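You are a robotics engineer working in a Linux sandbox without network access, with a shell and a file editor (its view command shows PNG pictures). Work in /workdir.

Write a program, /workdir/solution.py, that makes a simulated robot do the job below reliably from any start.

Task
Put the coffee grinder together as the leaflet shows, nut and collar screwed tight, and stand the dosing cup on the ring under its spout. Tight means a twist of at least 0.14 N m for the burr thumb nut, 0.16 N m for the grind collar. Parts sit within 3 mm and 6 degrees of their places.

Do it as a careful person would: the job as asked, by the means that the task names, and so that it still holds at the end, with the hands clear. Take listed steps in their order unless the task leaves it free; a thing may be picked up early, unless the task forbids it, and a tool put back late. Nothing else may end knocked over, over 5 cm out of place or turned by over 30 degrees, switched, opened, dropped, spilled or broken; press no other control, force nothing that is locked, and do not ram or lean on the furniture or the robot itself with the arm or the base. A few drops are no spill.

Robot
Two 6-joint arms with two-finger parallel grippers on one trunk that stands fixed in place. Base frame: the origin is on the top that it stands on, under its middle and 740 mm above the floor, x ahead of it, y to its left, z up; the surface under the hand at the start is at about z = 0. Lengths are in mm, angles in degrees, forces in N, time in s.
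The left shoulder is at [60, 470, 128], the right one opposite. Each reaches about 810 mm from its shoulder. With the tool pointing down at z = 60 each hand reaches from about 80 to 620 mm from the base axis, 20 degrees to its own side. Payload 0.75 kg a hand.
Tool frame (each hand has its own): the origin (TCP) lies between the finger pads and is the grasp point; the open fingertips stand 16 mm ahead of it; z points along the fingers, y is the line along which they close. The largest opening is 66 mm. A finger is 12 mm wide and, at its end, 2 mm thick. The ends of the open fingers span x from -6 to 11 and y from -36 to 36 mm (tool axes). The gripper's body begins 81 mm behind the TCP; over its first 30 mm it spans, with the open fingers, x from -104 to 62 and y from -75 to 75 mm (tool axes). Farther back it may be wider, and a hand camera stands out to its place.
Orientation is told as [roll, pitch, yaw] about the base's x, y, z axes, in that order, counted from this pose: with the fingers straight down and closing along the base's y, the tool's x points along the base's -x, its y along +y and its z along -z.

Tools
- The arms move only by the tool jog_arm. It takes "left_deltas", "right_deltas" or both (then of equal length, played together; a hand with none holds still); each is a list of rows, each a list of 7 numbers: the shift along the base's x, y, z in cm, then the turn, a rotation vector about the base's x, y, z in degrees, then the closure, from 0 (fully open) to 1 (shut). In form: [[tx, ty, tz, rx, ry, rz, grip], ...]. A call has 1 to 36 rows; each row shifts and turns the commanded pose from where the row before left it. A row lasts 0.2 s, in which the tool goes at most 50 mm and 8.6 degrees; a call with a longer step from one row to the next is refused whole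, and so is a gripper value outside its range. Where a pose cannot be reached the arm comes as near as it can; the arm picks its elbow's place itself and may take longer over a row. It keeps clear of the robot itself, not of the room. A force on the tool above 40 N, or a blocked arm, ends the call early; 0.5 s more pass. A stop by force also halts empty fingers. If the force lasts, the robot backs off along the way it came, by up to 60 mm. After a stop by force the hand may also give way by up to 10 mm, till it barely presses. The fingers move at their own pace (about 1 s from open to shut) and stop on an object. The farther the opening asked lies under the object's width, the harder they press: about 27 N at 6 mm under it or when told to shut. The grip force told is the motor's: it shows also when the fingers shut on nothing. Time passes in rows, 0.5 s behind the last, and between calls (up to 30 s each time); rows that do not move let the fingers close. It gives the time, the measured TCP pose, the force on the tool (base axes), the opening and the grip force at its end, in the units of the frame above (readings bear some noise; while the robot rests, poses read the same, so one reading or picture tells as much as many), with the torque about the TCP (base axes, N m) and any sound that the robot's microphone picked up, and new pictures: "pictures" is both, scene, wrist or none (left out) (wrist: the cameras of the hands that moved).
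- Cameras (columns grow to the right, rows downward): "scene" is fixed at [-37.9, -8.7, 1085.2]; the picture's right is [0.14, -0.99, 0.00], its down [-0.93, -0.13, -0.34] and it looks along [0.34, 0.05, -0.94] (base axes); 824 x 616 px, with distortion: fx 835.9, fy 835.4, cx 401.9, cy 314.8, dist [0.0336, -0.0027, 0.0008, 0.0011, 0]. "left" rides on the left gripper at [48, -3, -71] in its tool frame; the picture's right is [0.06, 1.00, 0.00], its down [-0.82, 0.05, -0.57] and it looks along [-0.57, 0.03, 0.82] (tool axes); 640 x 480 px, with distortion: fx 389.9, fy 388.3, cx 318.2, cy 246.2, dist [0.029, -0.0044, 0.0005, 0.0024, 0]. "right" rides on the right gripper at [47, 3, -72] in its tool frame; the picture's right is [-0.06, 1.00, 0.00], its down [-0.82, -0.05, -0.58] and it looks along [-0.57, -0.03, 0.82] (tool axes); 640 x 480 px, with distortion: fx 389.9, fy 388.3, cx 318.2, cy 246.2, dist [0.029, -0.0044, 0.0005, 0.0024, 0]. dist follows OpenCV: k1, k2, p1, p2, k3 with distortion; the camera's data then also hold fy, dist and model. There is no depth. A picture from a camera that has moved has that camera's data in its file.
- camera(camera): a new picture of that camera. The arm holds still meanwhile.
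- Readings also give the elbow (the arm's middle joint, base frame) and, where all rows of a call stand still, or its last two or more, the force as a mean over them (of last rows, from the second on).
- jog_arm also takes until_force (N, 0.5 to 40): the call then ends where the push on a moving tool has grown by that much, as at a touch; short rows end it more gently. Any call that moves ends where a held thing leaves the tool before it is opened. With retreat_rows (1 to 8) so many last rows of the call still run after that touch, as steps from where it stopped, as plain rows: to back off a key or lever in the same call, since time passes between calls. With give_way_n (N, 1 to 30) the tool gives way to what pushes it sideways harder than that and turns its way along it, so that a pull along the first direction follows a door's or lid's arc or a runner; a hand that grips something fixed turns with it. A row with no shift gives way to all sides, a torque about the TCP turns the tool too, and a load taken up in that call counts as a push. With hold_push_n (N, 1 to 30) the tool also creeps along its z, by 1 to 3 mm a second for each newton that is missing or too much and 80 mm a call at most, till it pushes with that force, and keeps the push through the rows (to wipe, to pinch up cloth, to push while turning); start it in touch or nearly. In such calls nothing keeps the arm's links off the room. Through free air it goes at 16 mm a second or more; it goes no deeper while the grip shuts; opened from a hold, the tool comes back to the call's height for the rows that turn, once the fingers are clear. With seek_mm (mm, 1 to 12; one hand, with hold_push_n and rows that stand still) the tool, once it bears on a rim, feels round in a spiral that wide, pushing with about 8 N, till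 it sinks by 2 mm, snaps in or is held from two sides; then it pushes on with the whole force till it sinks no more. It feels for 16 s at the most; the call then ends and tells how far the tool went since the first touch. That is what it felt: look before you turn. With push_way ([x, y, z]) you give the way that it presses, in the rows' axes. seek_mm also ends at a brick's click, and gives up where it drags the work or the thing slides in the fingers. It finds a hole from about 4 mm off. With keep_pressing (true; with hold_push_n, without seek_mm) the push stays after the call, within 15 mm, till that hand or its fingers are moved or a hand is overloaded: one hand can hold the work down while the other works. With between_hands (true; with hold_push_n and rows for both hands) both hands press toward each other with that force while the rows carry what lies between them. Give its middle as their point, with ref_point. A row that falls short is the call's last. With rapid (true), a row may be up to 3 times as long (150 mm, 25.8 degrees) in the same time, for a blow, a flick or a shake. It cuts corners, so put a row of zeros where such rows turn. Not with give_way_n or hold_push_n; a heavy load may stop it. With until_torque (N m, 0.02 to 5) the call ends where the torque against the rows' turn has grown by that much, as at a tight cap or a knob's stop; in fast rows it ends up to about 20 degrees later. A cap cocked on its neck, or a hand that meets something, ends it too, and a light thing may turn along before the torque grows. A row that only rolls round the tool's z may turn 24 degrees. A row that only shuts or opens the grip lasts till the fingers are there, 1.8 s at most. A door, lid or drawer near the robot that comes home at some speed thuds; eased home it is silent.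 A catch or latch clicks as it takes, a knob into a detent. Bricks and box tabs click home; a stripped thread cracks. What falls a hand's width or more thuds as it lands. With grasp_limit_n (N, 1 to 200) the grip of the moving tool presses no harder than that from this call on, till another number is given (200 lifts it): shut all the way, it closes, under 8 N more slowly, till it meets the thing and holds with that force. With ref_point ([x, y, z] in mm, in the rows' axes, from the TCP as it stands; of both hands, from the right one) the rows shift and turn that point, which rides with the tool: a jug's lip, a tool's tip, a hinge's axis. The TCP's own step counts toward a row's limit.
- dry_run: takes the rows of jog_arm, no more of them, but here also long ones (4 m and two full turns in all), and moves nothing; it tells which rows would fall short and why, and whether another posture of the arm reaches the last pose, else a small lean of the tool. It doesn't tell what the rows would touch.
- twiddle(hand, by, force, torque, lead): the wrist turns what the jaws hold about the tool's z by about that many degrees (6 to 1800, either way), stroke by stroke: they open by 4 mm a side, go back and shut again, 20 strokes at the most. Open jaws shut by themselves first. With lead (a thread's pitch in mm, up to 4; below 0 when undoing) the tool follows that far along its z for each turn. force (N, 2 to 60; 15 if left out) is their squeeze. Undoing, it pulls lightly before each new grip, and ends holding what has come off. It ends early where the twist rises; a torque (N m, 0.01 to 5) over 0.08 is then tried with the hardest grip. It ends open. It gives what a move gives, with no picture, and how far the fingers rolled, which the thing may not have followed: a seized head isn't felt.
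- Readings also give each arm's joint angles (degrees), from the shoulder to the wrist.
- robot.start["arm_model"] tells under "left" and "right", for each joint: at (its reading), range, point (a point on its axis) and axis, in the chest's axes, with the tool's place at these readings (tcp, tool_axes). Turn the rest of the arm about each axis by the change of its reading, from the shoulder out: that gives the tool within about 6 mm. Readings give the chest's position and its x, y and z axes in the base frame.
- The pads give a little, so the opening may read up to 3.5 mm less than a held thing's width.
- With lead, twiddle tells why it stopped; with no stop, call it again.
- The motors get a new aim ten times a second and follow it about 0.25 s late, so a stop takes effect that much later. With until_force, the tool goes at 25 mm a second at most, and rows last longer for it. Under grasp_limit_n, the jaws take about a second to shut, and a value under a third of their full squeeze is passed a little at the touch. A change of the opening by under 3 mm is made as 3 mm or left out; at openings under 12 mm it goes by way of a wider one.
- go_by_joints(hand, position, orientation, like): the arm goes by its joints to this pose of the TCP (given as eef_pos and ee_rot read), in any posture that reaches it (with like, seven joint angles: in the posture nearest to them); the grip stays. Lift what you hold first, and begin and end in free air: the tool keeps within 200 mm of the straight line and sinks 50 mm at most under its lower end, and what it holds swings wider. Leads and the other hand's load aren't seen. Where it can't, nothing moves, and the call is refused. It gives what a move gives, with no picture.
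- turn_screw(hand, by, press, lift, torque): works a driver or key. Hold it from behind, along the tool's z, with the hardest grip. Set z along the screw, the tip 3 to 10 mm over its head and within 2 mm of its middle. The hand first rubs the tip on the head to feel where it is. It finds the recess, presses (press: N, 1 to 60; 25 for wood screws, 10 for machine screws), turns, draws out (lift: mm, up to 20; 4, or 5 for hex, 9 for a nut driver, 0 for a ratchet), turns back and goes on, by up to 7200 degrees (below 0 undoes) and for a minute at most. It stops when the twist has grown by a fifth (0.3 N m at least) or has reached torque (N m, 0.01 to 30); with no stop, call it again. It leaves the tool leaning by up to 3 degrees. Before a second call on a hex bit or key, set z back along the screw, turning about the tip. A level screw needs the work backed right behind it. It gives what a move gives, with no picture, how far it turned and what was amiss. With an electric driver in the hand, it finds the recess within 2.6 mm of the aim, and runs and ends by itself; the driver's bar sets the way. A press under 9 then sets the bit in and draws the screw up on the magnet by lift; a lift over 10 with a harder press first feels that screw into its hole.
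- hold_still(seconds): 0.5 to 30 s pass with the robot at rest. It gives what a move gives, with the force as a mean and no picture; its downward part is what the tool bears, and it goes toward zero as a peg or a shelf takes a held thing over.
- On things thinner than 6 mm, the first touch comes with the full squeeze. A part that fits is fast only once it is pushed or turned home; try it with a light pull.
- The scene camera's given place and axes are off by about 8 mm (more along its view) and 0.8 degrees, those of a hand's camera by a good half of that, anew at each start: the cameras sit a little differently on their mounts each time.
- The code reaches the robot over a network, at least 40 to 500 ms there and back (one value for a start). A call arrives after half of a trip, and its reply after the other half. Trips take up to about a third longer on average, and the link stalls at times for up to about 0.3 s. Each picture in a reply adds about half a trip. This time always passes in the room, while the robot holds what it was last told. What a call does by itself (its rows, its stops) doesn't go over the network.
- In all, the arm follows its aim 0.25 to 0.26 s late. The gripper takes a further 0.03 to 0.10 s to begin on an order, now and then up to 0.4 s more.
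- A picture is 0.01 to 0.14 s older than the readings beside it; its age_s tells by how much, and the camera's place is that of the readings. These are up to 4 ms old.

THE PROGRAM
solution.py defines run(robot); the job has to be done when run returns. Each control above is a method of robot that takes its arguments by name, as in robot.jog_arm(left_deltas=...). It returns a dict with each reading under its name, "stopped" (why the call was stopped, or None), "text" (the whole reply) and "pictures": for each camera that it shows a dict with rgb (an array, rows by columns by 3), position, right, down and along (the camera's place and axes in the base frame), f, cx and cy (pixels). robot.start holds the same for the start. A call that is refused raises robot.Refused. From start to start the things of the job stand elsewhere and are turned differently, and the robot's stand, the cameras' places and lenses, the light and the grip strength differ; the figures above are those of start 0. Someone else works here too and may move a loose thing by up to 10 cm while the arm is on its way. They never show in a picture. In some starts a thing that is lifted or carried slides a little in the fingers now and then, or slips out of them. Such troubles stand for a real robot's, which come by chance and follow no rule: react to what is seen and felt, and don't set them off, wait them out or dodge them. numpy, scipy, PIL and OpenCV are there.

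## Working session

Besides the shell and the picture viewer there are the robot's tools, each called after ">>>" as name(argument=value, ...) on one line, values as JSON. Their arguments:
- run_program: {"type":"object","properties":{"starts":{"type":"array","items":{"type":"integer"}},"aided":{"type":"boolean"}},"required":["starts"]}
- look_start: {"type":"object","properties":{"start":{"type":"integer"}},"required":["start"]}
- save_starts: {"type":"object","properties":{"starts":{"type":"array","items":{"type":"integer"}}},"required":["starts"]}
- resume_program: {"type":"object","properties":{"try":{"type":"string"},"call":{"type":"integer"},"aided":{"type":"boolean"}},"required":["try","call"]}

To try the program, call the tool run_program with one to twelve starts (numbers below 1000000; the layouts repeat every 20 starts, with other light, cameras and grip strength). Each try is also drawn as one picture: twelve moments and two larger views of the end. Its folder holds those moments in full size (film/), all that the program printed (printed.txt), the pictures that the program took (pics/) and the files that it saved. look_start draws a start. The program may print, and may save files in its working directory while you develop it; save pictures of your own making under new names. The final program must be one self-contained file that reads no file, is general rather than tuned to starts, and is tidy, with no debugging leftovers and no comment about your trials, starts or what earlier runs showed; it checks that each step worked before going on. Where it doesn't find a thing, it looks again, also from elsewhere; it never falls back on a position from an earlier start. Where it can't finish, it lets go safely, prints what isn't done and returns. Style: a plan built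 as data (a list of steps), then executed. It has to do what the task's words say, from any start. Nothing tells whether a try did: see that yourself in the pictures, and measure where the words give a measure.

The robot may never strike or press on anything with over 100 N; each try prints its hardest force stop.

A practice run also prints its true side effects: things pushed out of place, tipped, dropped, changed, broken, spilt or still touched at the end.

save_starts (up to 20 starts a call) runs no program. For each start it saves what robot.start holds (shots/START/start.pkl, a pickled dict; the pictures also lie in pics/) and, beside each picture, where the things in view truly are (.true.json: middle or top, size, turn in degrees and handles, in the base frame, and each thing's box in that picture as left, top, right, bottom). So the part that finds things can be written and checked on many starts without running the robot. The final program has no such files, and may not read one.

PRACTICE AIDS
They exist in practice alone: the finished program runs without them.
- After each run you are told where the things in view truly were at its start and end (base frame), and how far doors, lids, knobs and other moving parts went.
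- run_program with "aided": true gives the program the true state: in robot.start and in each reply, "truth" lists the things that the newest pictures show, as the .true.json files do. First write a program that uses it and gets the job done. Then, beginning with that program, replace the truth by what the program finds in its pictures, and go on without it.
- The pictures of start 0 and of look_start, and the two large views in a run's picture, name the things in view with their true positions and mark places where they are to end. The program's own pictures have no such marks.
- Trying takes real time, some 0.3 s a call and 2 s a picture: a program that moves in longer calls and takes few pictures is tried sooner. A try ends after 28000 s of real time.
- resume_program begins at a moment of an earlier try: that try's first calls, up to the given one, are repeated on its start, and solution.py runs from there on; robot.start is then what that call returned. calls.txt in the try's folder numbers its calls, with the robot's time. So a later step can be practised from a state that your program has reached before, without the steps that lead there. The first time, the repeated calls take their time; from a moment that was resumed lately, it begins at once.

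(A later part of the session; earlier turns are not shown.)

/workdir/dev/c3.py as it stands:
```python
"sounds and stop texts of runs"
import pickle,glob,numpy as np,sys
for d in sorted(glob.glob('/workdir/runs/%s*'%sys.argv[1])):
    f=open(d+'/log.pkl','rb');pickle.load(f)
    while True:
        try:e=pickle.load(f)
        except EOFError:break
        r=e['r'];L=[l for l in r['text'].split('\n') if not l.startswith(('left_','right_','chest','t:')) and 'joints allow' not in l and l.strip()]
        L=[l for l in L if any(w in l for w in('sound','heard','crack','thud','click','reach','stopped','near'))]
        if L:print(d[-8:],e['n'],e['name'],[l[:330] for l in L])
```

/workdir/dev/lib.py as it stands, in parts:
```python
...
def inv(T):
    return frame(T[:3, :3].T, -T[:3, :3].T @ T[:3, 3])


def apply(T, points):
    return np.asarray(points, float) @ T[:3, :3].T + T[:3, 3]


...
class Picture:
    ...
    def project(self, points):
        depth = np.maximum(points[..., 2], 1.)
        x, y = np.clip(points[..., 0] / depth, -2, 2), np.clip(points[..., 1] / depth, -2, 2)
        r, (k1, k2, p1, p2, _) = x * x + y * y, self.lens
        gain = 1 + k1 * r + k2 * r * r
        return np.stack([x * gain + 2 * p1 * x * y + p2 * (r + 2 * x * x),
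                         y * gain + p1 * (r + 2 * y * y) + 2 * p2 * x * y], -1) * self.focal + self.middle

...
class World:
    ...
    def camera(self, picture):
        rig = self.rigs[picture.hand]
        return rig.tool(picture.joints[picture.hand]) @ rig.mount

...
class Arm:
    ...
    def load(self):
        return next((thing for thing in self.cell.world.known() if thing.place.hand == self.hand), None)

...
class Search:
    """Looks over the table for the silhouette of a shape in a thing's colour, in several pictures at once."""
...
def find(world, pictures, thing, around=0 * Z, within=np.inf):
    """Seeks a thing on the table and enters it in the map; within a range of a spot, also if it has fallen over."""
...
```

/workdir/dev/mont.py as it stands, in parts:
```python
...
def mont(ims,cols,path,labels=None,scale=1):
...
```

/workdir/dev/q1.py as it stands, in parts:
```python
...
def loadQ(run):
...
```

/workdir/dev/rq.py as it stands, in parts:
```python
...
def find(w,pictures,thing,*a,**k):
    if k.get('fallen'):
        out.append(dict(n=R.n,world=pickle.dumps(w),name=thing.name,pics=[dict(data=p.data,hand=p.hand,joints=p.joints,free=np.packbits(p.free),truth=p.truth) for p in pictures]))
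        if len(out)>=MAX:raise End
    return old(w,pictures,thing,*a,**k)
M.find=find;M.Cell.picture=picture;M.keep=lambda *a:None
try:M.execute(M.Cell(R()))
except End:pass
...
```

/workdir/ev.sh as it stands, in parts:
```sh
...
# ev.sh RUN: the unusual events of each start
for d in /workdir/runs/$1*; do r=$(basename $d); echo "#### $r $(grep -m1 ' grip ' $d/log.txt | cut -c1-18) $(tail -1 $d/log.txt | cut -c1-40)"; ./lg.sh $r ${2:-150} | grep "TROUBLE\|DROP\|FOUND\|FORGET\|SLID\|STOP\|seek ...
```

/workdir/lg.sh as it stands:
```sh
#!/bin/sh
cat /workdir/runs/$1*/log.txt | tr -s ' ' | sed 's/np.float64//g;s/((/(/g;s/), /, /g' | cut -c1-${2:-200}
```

>>> run_program(starts=[81,82,83,84,87,91], aided=true)

```text
start 81: the program ran to its end; ended at 3685 s after 1733 calls; force stops 0; side effects: none; picture: runs/035_start81/film.png
truly, at the start (base frame, mm): coffee grinder middle [305.0, -6.0, 85.0], turned -28.0 degrees; burr spring middle [294.0, 322.0, 13.0], turned -25.0 degrees; burr spring middle [272.0, 194.0, 13.0], turned -6.0 degrees; burr spring middle [136.0, 216.0, 13.0], turned 62.0 degrees; cone burr middle [161.0, 25.0, 17.0], turned -107.0 degrees; ring burr middle [52.0, 301.0, 15.0], turned 162.0 degrees; bean hopper middle [313.0, -330.0, 34.0], turned 167.0 degrees; hopper lid middle [258.0, -241.0, 14.0], turned -22.0 degrees; dosing cup middle [130.0, -288.0, 29.0], turned -30.0 degrees; burr thumb nut middle [384.0, 170.0, 8.0], turned 177.0 degrees; grind collar middle [498.0, -146.0, 26.0], turned -133.0 degrees; spring block middle [320.0, 225.0, 8.0], turned -90.0 degrees; grinder leaflet middle [551.0, 272.0, 133.0], turned -86.0 degrees
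truly, at the end (base frame, mm): coffee grinder middle [305.0, -6.0, 85.0], turned -28.0 degrees; burr spring middle [294.0, 18.0, 146.0], turned 58.0 degrees; burr spring middle [256.0, 212.0, 5.0], turned 179.0 degrees; burr spring middle [330.0, 39.0, 146.0], turned -90.0 degrees; cone burr middle [164.0, 31.0, 11.0], turned -11.0 degrees; ring burr middle [52.0, 301.0, 15.0], turned 162.0 degrees; bean hopper middle [313.0, -330.0, 34.0], turned 167.0 degrees; hopper lid middle [258.0, -241.0, 14.0], turned -22.0 degrees; dosing cup middle [130.0, -288.0, 29.0], turned -30.0 degrees; burr thumb nut middle [384.0, 170.0, 8.0], turned 177.0 degrees; grind collar middle [498.0, -146.0, 26.0], turned -133.0 degrees; spring block middle [320.0, 225.0, 8.0], turned -90.0 degrees; grinder leaflet middle [551.0, 272.0, 133.0], turned -86.0 degrees
Not done put the third spring into its pocket the spring 3 is nowhere to be seen
Not done slide the cone burr onto the shaft neither hand can take the cone burr

start 82: the program ran to its end; ended at 4075 s after 1944 calls; force stops 0; side effects: none; picture: runs/035_start82/film.png
truly, at the start (base frame, mm): coffee grinder middle [280.0, 3.0, 85.0], turned -84.0 degrees; burr spring middle [400.0, 246.0, 13.0], turned -124.0 degrees; burr spring middle [247.0, 252.0, 13.0], turned -135.0 degrees; burr spring middle [483.0, -44.0, 13.0], turned 105.0 degrees; cone burr middle [382.0, 175.0, 17.0], turned 143.0 degrees; ring burr middle [224.0, 176.0, 15.0], turned 127.0 degrees; bean hopper middle [180.0, -171.0, 34.0], turned 78.0 degrees; hopper lid middle [41.0, -290.0, 14.0], turned -1.0 degrees; dosing cup middle [78.0, -93.0, 29.0], turned -10.0 degrees; burr thumb nut middle [278.0, 465.0, 8.0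], turned 140.0 degrees; grind collar middle [284.0, -370.0, 26.0], turned -22.0 degrees; spring block middle [320.0, 225.0, 8.0], turned -90.0 degrees; grinder leaflet middle [547.0, 327.0, 133.0], turned -91.0 degrees
truly, at the end (base frame, mm): coffee grinder middle [280.0, 2.0, 85.0], turned -83.0 degrees; burr spring middle [294.0, 24.0, 146.0], turned -6.0 degrees; ring burr middle [309.0, 5.0, 153.0], turned 107.0 degrees; bean hopper middle [180.0, -171.0, 34.0], turned 78.0 degrees; hopper lid middle [41.0, -290.0, 14.0], turned -1.0 degrees; dosing cup middle [71.0, -92.0, 29.0], turned -6.0 degrees; burr thumb nut middle [308.0, 5.0, 168.0], turned 180.0 degrees; grind collar middle [284.0, -370.0, 26.0], turned -22.0 degrees; spring block middle [320.0, 225.0, 8.0], turned -90.0 degrees; grinder leaflet middle [547.0, 327.0, 133.0], turned -91.0 degrees
Not done put the first spring into its pocket the spring 1 is nowhere to be seen
Not done set the ring burr on the springs the ring burr does not sit right

start 83: the program ran to its end; ended at 1891 s after 900 calls; force stops 0; side effects: none; picture: runs/035_start83/film.png
truly, at the start (base frame, mm): coffee grinder middle [284.0, -73.0, 85.0], turned 89.0 degrees; burr spring middle [201.0, 146.0, 13.0], turned -70.0 degrees; burr spring middle [313.0, 63.0, 13.0], turned -62.0 degrees; burr spring middle [427.0, -77.0, 13.0], turned 118.0 degrees; cone burr middle [346.0, 128.0, 17.0], turned -64.0 degrees; ring burr middle [268.0, 253.0, 15.0], turned 108.0 degrees; bean hopper middle [408.0, -328.0, 34.0], turned -88.0 degrees; hopper lid middle [198.0, -262.0, 14.0], turned -58.0 degrees; dosing cup middle [206.0, 87.0, 29.0], turned -11.0 degrees; burr thumb nut middle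 [279.0, 102.0, 8.0], turned -136.0 degrees; grind collar middle [515.0, -58.0, 26.0], turned -37.0 degrees; spring block middle [420.0, 225.0, 8.0], turned -90.0 degrees
truly, at the end (base frame, mm): coffee grinder middle [284.0, -73.0, 85.0], turned 89.0 degrees; burr spring middle [232.0, -71.0, 146.0], turned -146.0 degrees; burr spring middle [269.0, -52.0, 146.0], turned -82.0 degrees; burr spring middle [268.0, -94.0, 146.0], turned 94.0 degrees; cone burr middle [256.0, -72.0, 144.0], turned -107.0 degrees; ring burr middle [268.0, 253.0, 15.0], turned 108.0 degrees; bean hopper middle [408.0, -328.0, 34.0], turned -88.0 degrees; hopper lid middle [198.0, -262.0, 14.0], turned -58.0 degrees; dosing cup middle [206.0, 87.0, 29.0], turned -11.0 degrees; burr thumb nut middle [135.0, 15.0, 8.0], turned 148.0 degrees; grind collar middle [515.0, -58.0, 26.0], turned -37.0 degrees; spring block middle [420.0, 225.0, 8.0], turned -90.0 degrees
Not done screw the thumb nut tight on the shaft the thumb nut is nowhere to be seen

start 84: the program ran to its end; ended at 1784 s after 769 calls; force stops 0; side effects: none; picture: runs/035_start84/film.png
truly, at the start (base frame, mm): coffee grinder middle [201.0, 65.0, 85.0], turned 179.0 degrees; burr spring middle [-5.0, 256.0, 13.0], turned -105.0 degrees; burr spring middle [61.0, 224.0, 13.0], turned 119.0 degrees; burr spring middle [157.0, 210.0, 13.0], turned 74.0 degrees; cone burr middle [213.0, -146.0, 17.0], turned 89.0 degrees; ring burr middle [224.0, 423.0, 15.0], turned 59.0 degrees; bean hopper middle [284.0, -333.0, 34.0], turned 45.0 degrees; hopper lid middle [115.0, -217.0, 14.0], turned -100.0 degrees; dosing cup middle [123.0, -122.0, 29.0], turned 113.0 degrees; grind collar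 middle [385.0, -203.0, 26.0], turned 163.0 degrees; grinder leaflet middle [494.0, 250.0, 133.0], turned -84.0 degrees; spring block middle [270.0, 275.0, 8.0], turned -90.0 degrees
truly, at the end (base frame, mm): coffee grinder middle [201.0, 65.0, 85.0], turned 179.0 degrees; burr spring middle [222.0, 49.0, 146.0], turned 28.0 degrees; burr spring middle [200.0, 13.0, 146.0], turned -155.0 degrees; burr spring middle [181.0, 50.0, 146.0], turned -134.0 degrees; cone burr middle [201.0, 37.0, 144.0], turned 103.0 degrees; ring burr middle [297.0, 408.0, 15.0], turned 68.0 degrees; bean hopper middle [284.0, -333.0, 34.0], turned 45.0 degrees; hopper lid middle [115.0, -217.0, 14.0], turned -100.0 degrees; dosing cup middle [123.0, -122.0, 29.0], turned 113.0 degrees; burr thumb nut middle [161.0, 413.0, 10.0], turned -51.0 degrees; grind collar middle [385.0, -203.0, 26.0], turned 163.0 degrees; spring block middle [270.0, 275.0, 8.0], turned -90.0 degrees; grinder leaflet middle [494.0, 250.0, 133.0], turned -84.0 degrees
Not done screw the thumb nut tight on the shaft the thumb nut is nowhere to be seen

start 87: the program ran to its end; ended at 2551 s after 1399 calls; force stops 0; side effects: none; picture: runs/035_start87/film.png
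truly, at the start (base frame, mm): coffee grinder middle [236.0, 122.0, 85.0], turned -83.0 degrees; burr spring middle [351.0, 1.0, 13.0], turned 18.0 degrees; burr spring middle [263.0, 412.0, 13.0], turned -123.0 degrees; burr spring middle [74.0, 186.0, 13.0], turned 146.0 degrees; cone burr middle [403.0, 187.0, 17.0], turned -165.0 degrees; ring burr middle [255.0, 509.0, 15.0], turned 93.0 degrees; bean hopper middle [296.0, -283.0, 34.0], turned -1.0 degrees; hopper lid middle [390.0, -142.0, 14.0], turned 74.0 degrees; dosing cup middle [459.0, 21.0, 29.0], turned 126.0 degrees; burr thumb nut middle [232.0, 295.0, 8.0], turned 71.0 degrees; grind collar middle [274.0, -130.0, 26.0], turned -81.0 degrees; spring block middle [320.0, 325.0, 8.0], turned -90.0 degrees; grinder leaflet middle [555.0, 370.0, 133.0], turned -91.0 degrees
truly, at the end (base frame, mm): coffee grinder middle [236.0, 122.0, 85.0], turned -83.0 degrees; bean hopper middle [264.0, 126.0, 211.0], turned 87.0 degrees; hopper lid middle [265.0, 126.0, 252.0], turned -177.0 degrees; dosing cup middle [172.0, 114.0, 39.0], turned -55.0 degrees; grind collar middle [264.0, 126.0, 163.0], turned -70.0 degrees; spring block middle [320.0, 325.0, 8.0], turned -90.0 degrees; grinder leaflet middle [555.0, 370.0, 133.0], turned -91.0 degrees
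done

start 91: the program ran to its end; ended at 990 s after 521 calls; force stops 0; side effects: none; picture: runs/035_start91/film.png
truly, at the start (base frame, mm): coffee grinder middle [325.0, 117.0, 85.0], turned 92.0 degrees; burr spring middle [180.0, 73.0, 13.0], turned 104.0 degrees; burr spring middle [297.0, 227.0, 13.0], turned 58.0 degrees; burr spring middle [447.0, 217.0, 13.0], turned -178.0 degrees; cone burr middle [193.0, 280.0, 17.0], turned 106.0 degrees; ring burr middle [290.0, 296.0, 15.0], turned 128.0 degrees; bean hopper middle [444.0, -182.0, 34.0], turned -28.0 degrees; hopper lid middle [503.0, 40.0, 14.0], turned -49.0 degrees; dosing cup middle [170.0, -30.0, 29.0], turned -53.0 degrees; burr thumb nut middle [59.0, 298.0, 8.0], turned 11.0 degrees; grind collar middle [330.0, -195.0, 26.0], turned 98.0 degrees; spring block middle [370.0, 275.0, 8.0], turned -90.0 degrees; grinder leaflet middle [606.0, 360.0, 133.0], turned -92.0 degrees
truly, at the end (base frame, mm): coffee grinder middle [325.0, 117.0, 85.0], turned 92.0 degrees; burr spring middle [273.0, 114.0, 146.0], turned -45.0 degrees; burr spring middle [310.0, 95.0, 146.0], turned 171.0 degrees; burr spring middle [308.0, 137.0, 146.0], turned -154.0 degrees; cone burr middle [184.0, 324.0, 11.0], turned -122.0 degrees; ring burr middle [290.0, 296.0, 15.0], turned 128.0 degrees; bean hopper middle [444.0, -182.0, 34.0], turned -28.0 degrees; hopper lid middle [503.0, 40.0, 14.0], turned -49.0 degrees; dosing cup middle [114.0, -64.0, 29.0], turned -52.0 degrees; burr thumb nut middle [59.0, 298.0, 8.0], turned 11.0 degrees; grind collar middle [330.0, -195.0, 26.0], turned 98.0 degrees; spring block middle [370.0, 275.0, 8.0], turned -90.0 degrees; grinder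 leaflet middle [606.0, 360.0, 133.0], turned -92.0 degrees
Not done slide the cone burr onto the shaft the left arm stopped: out of reach
```

```bash
cd /workdir; for s in 81 82; do echo "#### $s"; ./lg.sh 035_start$s 135 | grep "TROUBLE\|DROP\|FOUND\|STOP\|seek ->\|^ moved\|SET DOWN\|REFUSED\|Error\|^ grasp\|BLOCKED\|^ lowered" | sed 's/\["\(left\|right\) joints.*//;s/, .stopped in.*//;s/T: inG//;s/np.float64//' | uniq -c | sed 's/^ *1 //' | cut -c1-135; done
```

```text
#### 81
 grasp spring 1 6.33 ('left', 18, array([ 0.08, -0.3 , -0.95]))
DROP spring 1 65 [134.58 215.71 57.72] [([272.0, 194.0, 13.0], 0, ([151.0, 153.0, 5.0], 90)]
TROUBLE dropped
 FOUND spring 1 [148. 150.83 4.88] [-0.21 0.98 -0. ]  true [-210.6 39.1 5. ] est [-210.5 38. 3.6] tilt 90 yaw 11.0
 grasp spring 1 15.45 ('left', 62, array([-0.1 , 0.46, -0.88]))
 BLOCKED [-2.34 -3.59 5.23]
TROUBLE the left hand does not get to the spot
SET DOWN spring 1 [165. 195. 0.] [0. 0. 1.]
 BLOCKED [ 2.75 -0.15 1.88]
 grasp spring 1 6.28 ('left', 18, array([ 0.12, -0.29, -0.95]))
TROUBLE the spring 1 is not where it was
 FOUND spring 1 [168.55 195.87 4.97] [ 0.93 0.37 -0. ]  true [-212.3 86.9 5. ] est [-213.9 87.5 2.9] tilt 90 yaw 115.0
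 grasp spring 1 13.28 ('left', 44, array([ 0.67, 0.27, -0.7 ]))
 BLOCKED [-2.13 -1.22 2.04]
 lowered [ 1.01 23.2 134.99] 1  true [ 0.9 22.5 146. ] est [ 0.9 23.3 147.9] tilt 1 yaw -90.0
 grasp spring 2 6.72 ('left', 18, array([ 0.26, -0.17, -0.95]))
DROP spring 2 65 [292.8 322.2 58.39] [([272.0, 194.0, 13.0], 0)]
TROUBLE dropped
 FOUND spring 2 [397.71 541.78 5.02] [-0.96 0.27 0. ] T: est-true [-0.3 -1.2 0. ] tilt 90 yaw -102.0
 grasp spring 2 15.02 ('left', 44, array([ 0.69, -0.19, -0.7 ]))
 BLOCKED [3.09 2.06 2.54]
TROUBLE the left hand does not get to the spot
 grasp spring 2 16.7 ('left', 52, array([ 0.59, -0.19, -0.79]))
 BLOCKED [1.81 2.09 2.72]
TROUBLE the left hand does not get to the spot
 grasp spring 2 17.91 ('left', 62, array([ 0.44, -0.16, -0.88]))
 moved [ 0. 1.68 -0.62 2.71 0.01 0. ]
 BLOCKED [0.63 3.13 2.18]
 lowered [-20.67 -12.57 136.75] 1  true [-20.1 -12.5 149. ] est [-20.8 -12.6 149.7] tilt 5 yaw 61.0
 grasp spring 3 6.74 ('left', 18, array([ 0.18, -0.25, -0.95]))
 moved [-0.05 -1.08 -0. 0. 0. -0.06]
DROP spring 3 0 [269.39 191.03 59.04] [([256.0, 212.0, 5.0], 90)]
TROUBLE dropped
      7 TROUBLE the spring 3 is nowhere to be seen
 grasp cone burr 6.62 ('right', 18, array([ 0.17, 0.26, -0.95]))
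DROP cone burr 35 [156.98 24.32 62.27] [([164.0, 31.0, 11.0], 98)]
TROUBLE dropped
 FOUND cone burr [351.4 -13.69 13.83] [ 0.86 -0.5 -0.13]  true [-141.9 -62.5 11. ] est [46.1 -9.2 13.1] tilt 98 yaw -11.0
      4  grasp cone burr inf None
TROUBLE neither hand can take the cone burr
 FOUND cone burr [363.87 7.95 13.36] [ 0.86 -0.49 -0.13]  true [-141.9 -62.5 11. ] est [45.6 15.9 12.5] tilt 98 yaw -11.0
      4  grasp cone burr inf None
TROUBLE neither hand can take the cone burr
 FOUND cone burr [386.15 51.01 9.11] [-0.8 0.59 -0.12]  true [-141.9 -62.5 11. ] est [44.1 64.7 8. ] tilt 98 yaw -11.0
      4  grasp cone burr inf None
TROUBLE neither hand can take the cone burr
TROUBLE the cone burr is nowhere to be seen
 FOUND cone burr [391.56 44.6 16.99] [0. 0. 1.]  true [-141.9 -62.5 11. ] est [50.3 62.7 16. ] tilt 98 yaw -11.0
      4  grasp cone burr inf None
TROUBLE neither hand can take the cone burr
TROUBLE the cone burr is nowhere to be seen
 FOUND cone burr [367.93 18.73 14.36] [ 0.87 -0.48 -0.12]  true [-141.9 -62.5 11. ] est [41.4 29. 13.5] tilt 98 yaw -11.0
      4  grasp cone burr inf None
TROUBLE neither hand can take the cone burr
#### 82
 grasp spring 1 7.15 ('left', 18, array([ 0.2 , -0.24, -0.95]))
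DROP spring 1 65 [241.66 251.69 57.88] [([275.0, 184.0, 5.0], 90)]
TROUBLE dropped
      3 TROUBLE the spring 1 is nowhere to be seen
 FOUND spring 1 [451.45 538.5 12.93] [ 0. -0. 1.] T: est-true [ 51.4 292.5 -0.1] tilt 0 yaw -124.0
 grasp spring 1 9.65 ('left', 18, array([ 0.25, -0.18, -0.95]))
TROUBLE the spring 1 is not where it was
      3 TROUBLE the spring 1 is nowhere to be seen
 grasp spring 2 7.61 ('right', 18, array([ 0.07, 0.3 , -0.95]))
DROP spring 2 -50 [475.51 -39.33 59.99] [([470.0, -110.0, 5.0], 90)]
TROUBLE dropped
 FOUND spring 2 [ 463.24 -107.08 4.93] [ 0.26 0.97 -0. ]  true [132.2 148.1 5. ] est [134.9 148.4 4. ] tilt 90 yaw 168.0
 grasp spring 2 14.73 ('right', 44, array([ 0.19, 0.69, -0.7 ]))
 moved [ 0. -0.27 1.98 -1.75 0.02 -0. ]
 lowered [-21.24 -11.23 133.99] 0  true [-20.5 -13.8 146. ] est [-21.2 -11.3 146.9] tilt 180 yaw -2.0
 grasp spring 3 7.08 ('left', 18, array([ 0.26, -0.16, -0.95]))
DROP spring 3 0 [392.51 250.6 56.18] [([423.0, 254.0, 5.0], 90)]
TROUBLE dropped
 FOUND spring 3 [413.71 259.67 4.88] [ 0.89 0.46 -0. ]  true [-234.7 139.5 5. ] est [-235.2 140.6 4.8] tilt 90 yaw -65.0
 grasp spring 3 15.81 ('left', 52, array([ 0.55, 0.28, -0.79]))
 lowered [ 20.35 -12.06 133.77] 0  true [ 20.9 -12.1 147. ] est [ 20.4 -12. 146.7] tilt 178 yaw 141.0
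 grasp cone burr 5.62 ('left', 18, array([ 0.23, -0.21, -0.95]))
DROP cone burr 50 [374.4 179.14 59.96] [([399.0, 150.0, 11.0], 98)]
TROUBLE dropped
 FOUND cone burr [367.88 -28.12 9.04] [-0.94 -0.33 -0.12]  true [-133.8 104.7 11. ] est [46.5 62. 8.6] tilt 98 yaw -123.0
      4  grasp cone burr inf None
TROUBLE neither hand can take the cone burr
 FOUND cone burr [371.94 -27.08 10.82] [ 0.11 -0.99 -0.13]  true [-133.8 104.7 11. ] est [46.3 65.7 10.3] tilt 98 yaw -123.0
      4  grasp cone burr inf None
TROUBLE neither hand can take the cone burr
 FOUND cone burr [376.81 -21.53 10.64] [ 0.1 -0.99 -0.13]  true [-133.8 104.7 11. ] est [41.4 70.9 10.1] tilt 98 yaw -123.0
      4  grasp cone burr inf None
TROUBLE neither hand can take the cone burr
 FOUND cone burr [362.35 62.57 11.98] [-0.1 0.99 -0.13]  true [-133.8 104.7 11. ] est [-43.8 66.2 11.7] tilt 98 yaw -123.0
      4  grasp cone burr inf None
TROUBLE neither hand can take the cone burr
 FOUND cone burr [392.4 156.13 11.33] [ 0.72 -0.68 -0.13]  true [-133.8 104.7 11. ] est [-133. 107.5 11.2] tilt 98 yaw -123.0
      2  grasp cone burr inf None
 grasp cone burr 20.91 ('left', 118, array([ 0.25, -0.24, -0.94]))
SET DOWN cone burr [127.9 7.9 11.14] [-0.61 -0.61 0.5 ]
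 FOUND cone burr [114.36 -17.18 10.56] [-0.64 -0.76 -0.13]  true [ 7.1 -190.6 11. ] est [ 5. -189.7 11.1] tilt 97 yaw 165.0
 grasp cone burr 22.94 ('right', 75, array([ 0.12, 0.39, -0.91]))
 lowered [ 0.42 0.26 126.97] 0  true [ -0.1 -0.8 144. ] est [ 0.4 0.3 144. ] tilt 0 yaw -11.0
 grasp thumb nut 7.07 ('left', 8, array([ 0.14, 0. , -0.99]))
DROP thumb nut 50 [268.18 469.74 52. ] [([350.0, 364.0, 10.0], 90)]
TROUBLE dropped
 FOUND thumb nut [341.24 369.23 10.24] [0.39 0.92 0. ] T: est-true [-8.8 5.2 0.2] tilt 90 yaw -24.0
 grasp thumb nut 9.68 ('left', 44, array([-0.28, -0.66, -0.7 ]))
 grasp ring burr 3.7 ('left', 18, array([ 0.16, -0.26, -0.95]))
DROP ring burr 0 [217.7 182.88 57.53] [([231.0, 169.0, 15.0], 0)]
TROUBLE dropped
 FOUND ring burr [223.65 174.29 14.85] [0. 0. 1.]  true [-171.7 -57.3 15. ] est [-171.8 -57.5 15.4] tilt 0 yaw 129.0
 grasp ring burr 3.65 ('left', 18, array([ 0.15, -0.27, -0.95]))
 lowered [ 0.09 0.07 139.34] 0  true [ 0.4 -0.8 154. ] est [ 0.3 0.2 154.2] tilt 0 yaw 127.0
 moved [-0.28 -0.66 -0.53 -7.33 -0.08 0. ]
TROUBLE the ring burr does not sit right
 grasp ring burr 4.24 ('left', 18, array([ 0.04, -0.28, -0.96]))
 lowered [ -0.04 -0.25 139.2 ] 0  true [ 0.4 -0.8 154. ] est [ 0.3 -0. 154. ] tilt 1 yaw 124.0
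 moved [-0.35 -0.76 -0.59 -8.33 0.04 0. ]
TROUBLE the ring burr does not sit right
 grasp ring burr 4.32 ('left', 18, array([ 0.03, -0.29, -0.96]))
 lowered [ -0.1 0.41 140.25] 2  true [ 0.4 -0.8 154. ] est [ 0.5 0.7 155.1] tilt 1 yaw 120.0
 moved [-0.77 -0.98 -0.43 -9.32 0.84 -0. ]
TROUBLE the ring burr does not sit right
 grasp ring burr 4.15 ('left', 18, array([ 0.01, -0.28, -0.96]))
 lowered [ 0.02 -0.12 140.3 ] 1  true [ 1.4 -1. 155. ] est [ 0.8 0.2 155.1] tilt 2 yaw 117.0
 moved [-0.5 -0.97 -0.61 -9.09 0.58 0. ]
TROUBLE the ring burr does not sit right
 grasp ring burr 4.14 ('left', 18, array([ 0.01, -0.28, -0.96]))
 lowered [ 0.96 0.35 138.99] 0  true [ 0.4 -0.8 154. ] est [ 0.8 0.3 153.8] tilt 0 yaw 115.0
 moved [-0.1 -0.86 -0.66 -8.88 0.2 0. ]
TROUBLE the ring burr does not sit right
 grasp ring burr 4.15 ('left', 18, array([ 0.02, -0.28, -0.96]))
 lowered [ 0.99 0.58 138.33] 0  true [ 0.4 -0.8 154. ] est [ 0.8 0.6 153.2] tilt 1 yaw 112.0
 moved [-0.19 -0.77 -0.57 -7.48 0.33 0. ]
TROUBLE the ring burr does not sit right
 grasp ring burr 4.26 ('left', 18, array([ 0.04, -0.28, -0.96]))
 lowered [ 0.11 -0.44 139.57] 0  true [ 0.4 -0.8 154. ] est [ 0.3 -0.4 154.4] tilt 0 yaw 107.0
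 moved [-0.56 -0.89 -0.27 -7.06 0.41 0. ]
TROUBLE the ring burr does not sit right
```

```bash
cd /workdir; for s in 83 84 87 91; do echo "#### $s"; ./lg.sh 035_start$s 135 | grep "TROUBLE\|DROP\|FOUND\|seek ->\|SET DOWN\|REFUSED\|Error\|^ grasp\|BLOCKED\|^ lowered" | sed 's/\["\(left\|right\) joints.*//;s/, .stopped in.*//;s/T: inG//;s/np.float64//;s/, array.*//' | grep -v "TROUBLE dropped" | uniq -c | sed 's/^ *1 //' | cut -c1-125; done
```

```text
#### 83
 grasp spring 1 6.99 ('left', 18
DROP spring 1 35 [198.29 144.41 57.36] [([201.0, 154.0, 5.0], 90, ([313.0, 63.0, 13.0], 0)]
 FOUND spring 1 [197.14 153.34 4.87] [-0.18 0.98 -0. ]  true [225.5 57.9 5. ] est [226.5 60.9 4.1] tilt 90 yaw 11.0
 grasp spring 1 18.19 ('left', 52
 BLOCKED [ 0.75 -1.42 1.49]
SET DOWN spring 1 [120. 195. 0.] [0. 0. 1.]
 grasp spring 1 6.66 ('left', 18
 lowered [ -0.39 23.94 135.4 ] 1  true [ 0.1 23. 151. ] est [ -0.3 24. 148.3] tilt 0 yaw -145.0
 grasp spring 2 6.82 ('right', 18
DROP spring 2 -50 [421.33 -80.89 55.79] [([435.0, -136.0, 5.0], 90)]
 FOUND spring 2 [ 429.46 -142.18 4.92] [-0.05 1. -0. ]  true [ -60.4 -181.1 5. ] est [ -61.9 -180.5 4.5] tilt 90 yaw -176.0
 grasp spring 2 18.36 ('right', 75
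 BLOCKED [0.7 0.43 1.84]
 lowered [-19.43 -9.56 135.48] 4  true [-21.3 -13.4 146. ] est [-19.5 -9.6 148.4] tilt 180 yaw 94.0
 grasp spring 3 6.07 ('left', 18
DROP spring 3 0 [309.84 60.67 56.23] [([338.0, 72.0, 13.0], 180)]
 FOUND spring 3 [334.38 69.57 12.95] [0. 0. 1.]  true [145.9 -80.5 13. ] est [146.7 -79.6 12.3] tilt 180 yaw -62.0
 grasp spring 3 6.25 ('left', 18
 lowered [ 19.94 -12.86 137.38] 1  true [ 20.7 -13.6 151. ] est [ 20. -12.9 150.3] tilt 179 yaw -78.0
 grasp cone burr 7.75 ('left', 18
DROP cone burr 50 [343.18 124.8 60.54] [([369.0, 101.0, 11.0], 98)]
 FOUND cone burr [364.8 98.53 12.08] [ 0.66 -0.74 -0.13]  true [ 175.5 -111. 11. ] est [ 176.2 -108.2 11.4] tilt 98 yaw -164.
 grasp cone burr 17.14 ('right', 62
TROUBLE the right arm stopped: stopped in row 7 (right hand): the held thing left the tool; the commanded pose is now the mea
 FOUND cone burr [394.87 95.4 11.92] [ 0.47 -0.87 -0.13]  true [ 173. -141. 11.] est [ 174. -138.4 11.2] tilt 98 yaw -149.0
 grasp cone burr 18.03 ('right', -52
 lowered [ -0.66 -0.11 127.97] 1  true [ 0.5 -1. 145. ] est [ -0.7 -0.2 145. ] tilt 1 yaw -107.0
 grasp thumb nut 7.12 ('right', 18
DROP thumb nut 0 [276.32 100.25 53.26] [([272.0, 112.0, 10.0], 90)]
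 FOUND thumb nut [268.98 108.86 10.23] [ 0.63 -0.78 -0. ]  true [184.8 -13.8 10. ] est [183.4 -12.8 9.5] tilt 90 yaw -138.0
 grasp thumb nut 19.81 ('right', -62
TROUBLE the thumb nut has not caught its thread
SET DOWN thumb nut [125.92 5.92 8.67] [-0.61 -0.61 0.5 ]
 FOUND thumb nut [130.93 13.49 8.02] [ 0. -0. -1.]  true [ 85.4 121.5 8. ] est [ 83.7 122.3 7.4] tilt 180 yaw 148.0
      4  grasp thumb nut inf None
TROUBLE neither hand can take the thumb nut
 FOUND thumb nut [131.08 13.75 8.06] [ 0. -0. -1.]  true [ 85.4 121.5 8. ] est [ 84. 122.2 7.4] tilt 180 yaw 148.0
      4  grasp thumb nut inf None
TROUBLE neither hand can take the thumb nut
 FOUND thumb nut [131.01 13.7 8.06] [ 0. -0. -1.]  true [ 85.4 121.5 8. ] est [ 84. 122.2 7.4] tilt 180 yaw 148.0
      4  grasp thumb nut inf None
TROUBLE neither hand can take the thumb nut
 FOUND thumb nut [130.88 13.68 8.09] [ 0. -0. -1.]  true [ 85.4 121.5 8. ] est [ 83.9 122.4 7.5] tilt 180 yaw 148.0
      4  grasp thumb nut inf None
TROUBLE neither hand can take the thumb nut
      2 TROUBLE the thumb nut is nowhere to be seen
#### 84
 grasp spring 1 6.73 ('left', 8
DROP spring 1 50 [ 63.67 229.5 57.54] [([-5.0, 256.0, 13.0], 0, ([60.0, 224.0, 5.0], 90, ([157.0, 210.0, 13.0], 0)]
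 FOUND spring 1 [ 63.15 229.12 4.94] [-0.16 0.99 -0. ]  true [ 143.8 -185.5 5. ] est [ 143.9 -184.8 4.6] tilt 90 yaw -175.0
 grasp spring 1 15.86 ('left', 62
 lowered [ -0.64 24.48 133.28] 0  true [ 0.1 23. 146. ] est [ -0.5 24.4 146.2] tilt 0 yaw -155.0
 grasp spring 2 7.42 ('left', 8
DROP spring 2 65 [ -0.45 261.48 57.91] [([-29.0, 176.0, 5.0], 90)]
 FOUND spring 2 [-25.56 181.08 4.86] [ 0.32 0.95 -0. ]  true [ 231.9 -136. 5. ] est [ 231. -135.9 4.3] tilt 90 yaw -18.0
 grasp spring 2 18.86 ('left', 75
 lowered [-20.18 -11.26 134.18] 1  true [-21.3 -13.4 146. ] est [-20.2 -11.3 147.1] tilt 179 yaw 28.0
 grasp spring 3 5.83 ('left', 18
DROP spring 3 0 [159.95 214.74 57.62] [([180.0, 228.0, 5.0], 90)]
 FOUND spring 3 [183. 233.28 4.97] [0.79 0.61 0. ]  true [ 23.8 -191.6 5. ] est [ 25.4 -190.6 4.8] tilt 90 yaw 126.0
 grasp spring 3 14.23 ('left', 44
 lowered [ 20.24 -12.82 133.5 ] 0  true [ 19.7 -13.7 146. ] est [ 20.2 -12.8 146.4] tilt 180 yaw -134.0
 grasp cone burr 6.53 ('right', 18
DROP cone burr 0 [ 215.04 -140.43 61.68] [([208.0, -144.0, 17.0], 0)]
 FOUND cone burr [ 210.91 -138.76 17.07] [-0. 0. 1.]  true [-10.6 179.8 17. ] est [-10.3 181.3 16.3] tilt 0 yaw 87.0
 grasp cone burr 6.67 ('right', 18
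 lowered [ 0.2 -0.44 127.13] 0  true [ -0.5 -2. 144. ] est [ 0.3 -0.4 144.1] tilt 0 yaw 103.0
 grasp thumb nut 7.5 ('left', 18
DROP thumb nut 0 [182.07 360.6 54.24] [([161.0, 413.0, 10.0], 88)]
 FOUND thumb nut [165.09 418.96 10.3 ] [-0.71 -0.71 0. ] T: est-true [4.1 6. 0.3] tilt 88 yaw -51.0
      4  grasp thumb nut inf None
TROUBLE neither hand can take the thumb nut
 FOUND thumb nut [164.82 419.06 10.3 ] [-0.7 -0.71 0. ] T: est-true [3.8 6.1 0.3] tilt 88 yaw -51.0
      4  grasp thumb nut inf None
TROUBLE neither hand can take the thumb nut
 FOUND thumb nut [164.87 419.12 10.29] [-0.71 -0.71 0. ] T: est-true [3.9 6.1 0.3] tilt 88 yaw -51.0
      4  grasp thumb nut inf None
TROUBLE neither hand can take the thumb nut
      4 TROUBLE the thumb nut is nowhere to be seen
#### 87
 grasp spring 1 6.88 ('left', 18
DROP spring 1 50 [ 77.12 184.38 56.53] [([75.0, 116.0, 5.0], 90)]
 FOUND spring 1 [ 78.85 113.71 4.91] [-0.09 1. -0. ]  true [ -13.7 -189.5 5. ] est [ -14.6 -188.7 4.4] tilt 90 yaw -177.0
 grasp spring 1 19.63 ('left', 75
 lowered [ 1. 23.64 134.43] 1  true [ -0.6 23.5 146. ] est [ 0.9 23.7 147.3] tilt 180 yaw 141.0
 grasp spring 2 7.3 ('left', 8
DROP spring 2 0 [356.01 -0.54 55.6 ] [([345.0, -21.0, 5.0], 90, ([288.0, 128.0, 146.0], 180)]
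 FOUND spring 2 [348.17 -23.96 4.87] [ 0.28 0.96 -0. ]  true [155.2 61.8 5. ] est [156.4 61. 4.3] tilt 90 yaw -18.0
 grasp spring 2 17.49 ('right', 62
 lowered [-21. -12.76 133.89] 1  true [-21.1 -12.3 146. ] est [-21.2 -12.4 146.8] tilt 3 yaw 155.0
 grasp spring 3 7.32 ('left', 8
DROP spring 3 65 [267.77 409.85 56.34] [([286.0, 431.0, 5.0], 90)]
 FOUND spring 3 [288.99 429.6 4.94] [-0.09 1. 0. ]  true [-300.6 58.3 5. ] est [-301.3 60.2 4.4] tilt 90 yaw 3.0
 grasp spring 3 17.0 ('left', 62
 lowered [ 19.23 -11.34 136.02] 2  true [ 21.2 -12.5 148. ] est [ 19.3 -11.3 148.9] tilt 4 yaw -161.0
 grasp cone burr 7.34 ('left', 18
DROP cone burr 0 [406.26 184.03 60.61] [([432.0, 227.0, 11.0], 98)]
 FOUND cone burr [436.29 225.33 11.14] [ 0.99 -0.08 -0.13]  true [-80.3 178.3 11. ] est [-79.5 180.4 10.5] tilt 98 yaw 107.0
      2  grasp cone burr inf None
 grasp cone burr 17.93 ('left', 118
SET DOWN cone burr [ 127.9 -172.1 11.14] [-0.61 -0.61 0.5 ]
 FOUND cone burr [ 111.81 -206.53 10.78] [-0.61 -0.79 -0.13] T: est-true [ 3.8 -4.5 -0.2] tilt 97 yaw 114.0
 grasp cone burr 19.3 ('right', 62
TROUBLE the right arm stopped: out of reach
 grasp cone burr 19.24 ('right', 52
 lowered [ -0.16 0.29 127.57] 0  true [ -0.6 -0.7 144. ] est [ -0.1 0.2 144.6] tilt 1 yaw 49.0
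 grasp thumb nut 6.04 ('left', 18
DROP thumb nut 0 [237.01 292.61 53.44] [([225.0, 305.0, 8.0], 0)]
 FOUND thumb nut [228.42 303.27 7.68] [0. 0. 1.]  true [-183. -17.6 8. ] est [-184.1 -16.2 7.1] tilt 0 yaw 71.0
 grasp thumb nut 6.33 ('left', 18
 grasp ring burr 5.23 ('left', 8
DROP ring burr 65 [258.52 506.87 60.11] [([203.0, 504.0, 15.0], 0)]
 FOUND ring burr [206.68 501.81 14.9 ] [ 0. -0. 1.] T: est-true [ 3.7 -2.2 -0.1] tilt 0 yaw 91.0
 grasp ring burr 6.06 ('left', 18
TROUBLE the left arm stopped: out of reach
 grasp ring burr 6.16 ('left', 18
TROUBLE the left arm stopped: out of reach
 grasp ring burr 7.28 ('left', -10
 lowered [ 0.4 -0.48 139.04] 0  true [ 0.4 -0.8 154. ] est [ 0.3 -0.5 153.9] tilt 0 yaw 25.0
 grasp collar 4.54 ('left', 28
DROP collar 0 [ 277.68 -131.91 68.23] [([272.0, -124.0, 26.0], 0)]
 FOUND collar [ 275.69 -126.72 26.05] [ 0.01 -0. 1. ]  true [248.6 -23.2 26. ] est [249.1 -24.5 25.5] tilt 0 yaw -82.0
 grasp collar 4.54 ('left', 28
 lowered [ -0.45 -0.15 141.31] 0  true [ 0.4 -0.8 168. ] est [ -0.4 -0.1 167.1] tilt 0 yaw -70.0
 grasp hopper 6.85 ('right', 44
DROP hopper 65 [ 298.84 -286.84 79.18] [([331.0, -299.0, 29.0], 90)]
 FOUND hopper [ 334.04 -301.73 28.59] [ 0.74 -0.67 0. ] T: est-true [ 3. -2.7 -0.4] tilt 90 yaw 48.0
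 grasp hopper 6.0 ('right', 44
 lowered [ -0.27 0.03 176.82] 0  true [ -0.6 -0.7 211. ] est [ -0.1 0.3 210.8] tilt 0 yaw 87.0
 grasp lid 8.52 ('right', 44
DROP lid 65 [ 393.65 -145.13 58.92] [([354.0, -135.0, 14.0], 0)]
 FOUND lid [ 357.64 -137.45 13.98] [ 0. -0. 1.]  true [269.5 56.8 14. ] est [270.1 55.9 13.4] tilt 0 yaw 89.0
 grasp lid 8.54 ('right', 44
 lowered [ -0.14 0.05 237.88] 0  true [ 0.4 -0.8 252. ] est [ -0.2 0.1 251.9] tilt 0 yaw -177.0
 grasp cup 6.09 ('right', 28
DROP cup 0 [462.29 18.24 70.77] [([511.0, 74.0, 27.0], 90)]
 FOUND cup [514.59 71.47 27.04] [-0.72 -0.69 0.01]  true [ 81.2 238.1 27. ] est [ 83.2 237.6 26.5] tilt 90 yaw 135.0
 grasp cup 11.68 ('right', 44
#### 91
 grasp spring 1 7.1 ('left', 18
DROP spring 1 -35 [175.55 70.15 58.8 ] [([176.0, 73.0, 5.0], 90)]
 FOUND spring 1 [170.5 69.73 4.82] [ 1. -0.1 -0. ]  true [-38.8 121.4 5. ] est [-38.3 123.1 3.7] tilt 90 yaw 86.0
 grasp spring 1 17.0 ('left', 62
 BLOCKED [ 2.91 -0.23 1.53]
SET DOWN spring 1 [375. -60. 0.] [0. 0. 1.]
 grasp spring 1 6.3 ('left', 18
 lowered [ -0.54 23.72 132.93] 0  true [ -1.2 23.1 147. ] est [ -0.5 23.7 145.8] tilt 0 yaw -46.0
 grasp spring 2 7.03 ('left', 18
DROP spring 2 -35 [293.81 224.08 58.82] [([273.0, 114.0, 146.0], 0, ([290.0, 240.0, 5.0], 90)]
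 FOUND spring 2 [284.45 236.82 4.96] [-0.47 0.88 -0. ]  true [124.1 1.7 5. ] est [124.6 3.5 4.5] tilt 90 yaw 32.0
      2  grasp spring 2 inf None
 grasp spring 2 26.22 ('left', 118
SET DOWN spring 2 [382.9 -52.1 4.41] [-0.61 -0.61 0.5 ]
 FOUND spring 2 [380.12 -61.31 4.77] [ 0.7 0.71 -0. ]  true [-176. -82.9 5. ] est [-177. -80.7 4.2] tilt 90 yaw -43.0
 grasp spring 2 18.93 ('right', -62
 lowered [-19.86 -11.7 135.44] 1  true [-21.5 -13.2 146. ] est [-20. -11.8 148.3] tilt 179 yaw 171.0
 grasp spring 3 6.25 ('left', 18
DROP spring 3 0 [442. 214.46 57.98] [([426.0, 226.0, 5.0], 90)]
 FOUND spring 3 [420.75 225.68 4.99] [ 0.91 -0.43 -0. ]  true [ 105.4 -133.7 5. ] est [ 108. -132.9 5.1] tilt 90 yaw -113.0
 grasp spring 3 19.27 ('left', 90
 lowered [ 20.13 -12.35 136.45] 1  true [ 20.5 -13.7 149. ] est [ 20.2 -12.3 149.4] tilt 179 yaw -158.0
 grasp cone burr 7.46 ('left', 18
DROP cone burr 0 [189.28 276.59 62.24] [([184.0, 324.0, 11.0], 98)]
 FOUND cone burr [179.18 320.71 11.25] [-0.2 0.97 -0.13]  true [211.8 104.7 11. ] est [213. 105.1 10.4] tilt 98 yaw -122.0
 grasp cone burr 22.7 ('left', 75
TROUBLE the left arm stopped: out of reach
 grasp cone burr 26.53 ('left', 75
TROUBLE the left arm stopped: out of reach
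 grasp cone burr 30.58 ('left', 75
TROUBLE the left arm stopped: out of reach
 grasp cone burr 34.58 ('left', 75
TROUBLE the left arm stopped: out of reach
 grasp cone burr 38.59 ('left', 75
TROUBLE the left arm stopped: out of reach
 grasp cone burr 42.62 ('left', 75
TROUBLE the left arm stopped: out of reach
 grasp cone burr 46.61 ('left', 75
TROUBLE the left arm stopped: out of reach
```

```bash
cd /workdir; export OMP_NUM_THREADS=1; sed -i "s/    if k.get('fallen'):/    if k.get('fallen') or len(a)>1:/; s/name=thing.name,pics=/name=thing.name,args=a,pics=/" dev/rq.py; sed -i 's/^try:M.execute(M.Cell(R()))/try:M.go(R())/' dev/rq.py; (for r in 81 83 87; do python3 dev/rq.py 035_start$r cur35 60; done) > /tmp/a.txt 2>&1 & (for r in 82 84 91; do python3 dev/rq.py 035_start$r cur35 60; done) > /tmp/b.txt 2>&1; wait; cat /tmp/a.txt /tmp/b.txt | tail -20
```

```text
Not done put the third spring into its pocket the spring 3 is nowhere to be seen
60 1358 1733
Not done screw the thumb nut tight on the shaft the thumb nut is nowhere to be seen
27 900 900
done
25 1399 1399
Not done put the first spring into its pocket the spring 1 is nowhere to be seen
60 1031 1944
Not done screw the thumb nut tight on the shaft the thumb nut is nowhere to be seen
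30 769 769
Not done slide the cone burr onto the shaft the left arm stopped: out of reach
10 521 521
```

```bash
cd /workdir; export OMP_NUM_THREADS=1; python3 dev/c3.py 035_start87 | grep reach | cut -c1-330; python3 dev/c3.py 035_start91 | grep reach | cut -c1-330 | head -3; cat > dev/q4.py <<'E'
"q4.py RUN name k: the k-th stored search for a thing, with crops around its true place"
from q1 import *
lib.note=lambda *a:print(*[round(float(x),2) if isinstance(x,(float,np.floating)) else x for x in a])
def Q(run,name):
    E=pickle.load(open('/workdir/dev/Q_%s.pkl'%run,'rb'))
    return [(n,w,P,th,e['args']) for e,(n,w,P,th) in zip(E,loadQ(run)) if th.name==name]
def crop(w,p,c,size=260,mm=70,S=None):
    s=apply(inv(w.camera(p)),c);u=p.project(s);k=size/(mm*390/s[2]);M=np.array([[-k,0,size/2+k*u[0]],[0,-k,size/2+k*u[1]]])
    im=(255*(p.rgb[...,::-1]/255.)**.7).astype(np.uint8) if S is None else np.array([(0,0,0),(200,0,0),(0,120,0),(255,255,255)],np.uint8)[S]
    return cv2.warpAffine(im,M,(size,size),flags=cv2.INTER_CUBIC if S is None else cv2.INTER_NEAREST)
if __name__=='__main__':
    ims=[]
    for arg in sys.argv[1:]:
        run,name,k,*c=arg.split(',');n,w,P,th,a=Q('035_start'+run,name)[int(k)];c=np.array(c,float);print(run,name,n,len(P),a)
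        ok=find(w,P,th,*a);th.place=None;S=Search(w,P,th,th.shape)
        ims+=([crop(w,p,c) for p in P]+[np.zeros((260,260,3),np.uint8)]*6)[:6]+([crop(w,p,c,S=m) for p,_,m in S.views]+[np.zeros((260,260,3),np.uint8)]*6)[:6]
    mont(ims,6,'/workdir/pics/a.png')
E
python3 dev/q4.py "81,spring 3,0,253,210,5" "82,spring 1,0,268,189,5" | cut -c1-130
```

```text
_start87 402 jog_arm ["right hand out of reach, approached as far as the arm can: row 3 (row 3: the arm would meet the robot's body; short by 4.0 mm and 0.0 degrees)"]
_start87 811 jog_arm ["left hand out of reach, approached as far as the arm can: row 1 (row 1: the arm would meet the robot's body; short by 5.0 mm and 0.0 degrees)"]
_start87 821 jog_arm ["left hand out of reach, approached as far as the arm can: row 6 (row 6: the arm would meet the robot's body; short by 5.0 mm and 0.0 degrees)"]
_start91 446 jog_arm ["left hand out of reach, approached as far as the arm can: row 3 (row 3: the arm would meet the robot's body; short by 5.0 mm and 0.0 degrees)"]
_start91 458 jog_arm ["left hand out of reach, approached as far as the arm can: row 2 (row 2: the arm would meet the robot's body; short by 3.0 mm and 0.0 degrees)"]
_start91 470 jog_arm ["left hand out of reach, approached as far as the arm can: row 3 (row 3: the arm would meet the robot's body; short by 5.0 mm and 0.0 degrees)"]
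81 spring 3 406 6 (array([268.03, 191.68,  51.45]), 180)
     spring 3 0.26 [255.21 205.03   0.  ] [0. 0. 1.] 0.48 0 [0.58 0.62 0.42 0.49 0.44]
     spring 3 0.52 [254.21 197.79   4.99] [0. 1. 0.] 0.72 0 [0.77 0.78 0.8  0.71 0.79]
     spring 3 0.35 [256.89 201.41   4.99] [-0.87  0.5   0.  ] 0.41 0 [0.51 0.46 0.55 0.43 0.26]
     spring 3 0.32 [275.51 213.14   4.99] [-0.98  0.2   0.  ] 0.32 0 [0.37 0.35 0.35 0.38 0.29]
     spring 3 0.31 [248.47 206.13   4.99] [1.   0.03 0.  ] 0.33 0 [0.34 0.36 0.41 0.37 0.29]
     spring 3 0.26 [234.75 216.57   4.99] [0.99 0.13 0.  ] 0.34 0 [0.4  0.37 0.4  0.38 0.29]
82 spring 1 100 6 (array([231.91, 260.53,  68.46]), 180)
     spring 1 0.27 [269.52 191.22   0.  ] [0. 0. 1.] 0.51 0 [0.74 0.45 0.46 0.58 0.48]
     spring 1 0.23 [268.52 171.91   0.  ] [0. 0. 1.] 0.5 0 [0.76 0.44 0.45 0.53 0.48]
     spring 1 0.5 [271.44 172.39   4.99] [-0.19  0.98  0.  ] 0.68 0 [0.78 0.86 0.65 0.8 ]
     spring 1 0.45 [272.76 175.87   4.99] [-1.    0.04  0.  ] 0.43 0 [0.45 0.43 0.43 0.73]
     spring 1 0.45 [265.32 189.47   4.99] [ 1.   -0.08  0.  ] 0.39 0 [0.26 0.42 0.45 0.49 0.47]
     spring 1 0.44 [293.   190.7    4.99] [-0.99  0.1   0.  ] 0.43 0 [0.39 0.42 0.45 0.57 0.47]
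     spring 1 0.4 [247.89 176.26   4.99] [0.99 0.11 0.  ] 0.46 0 [0.48 0.45 0.45 0.67 0.51]
```

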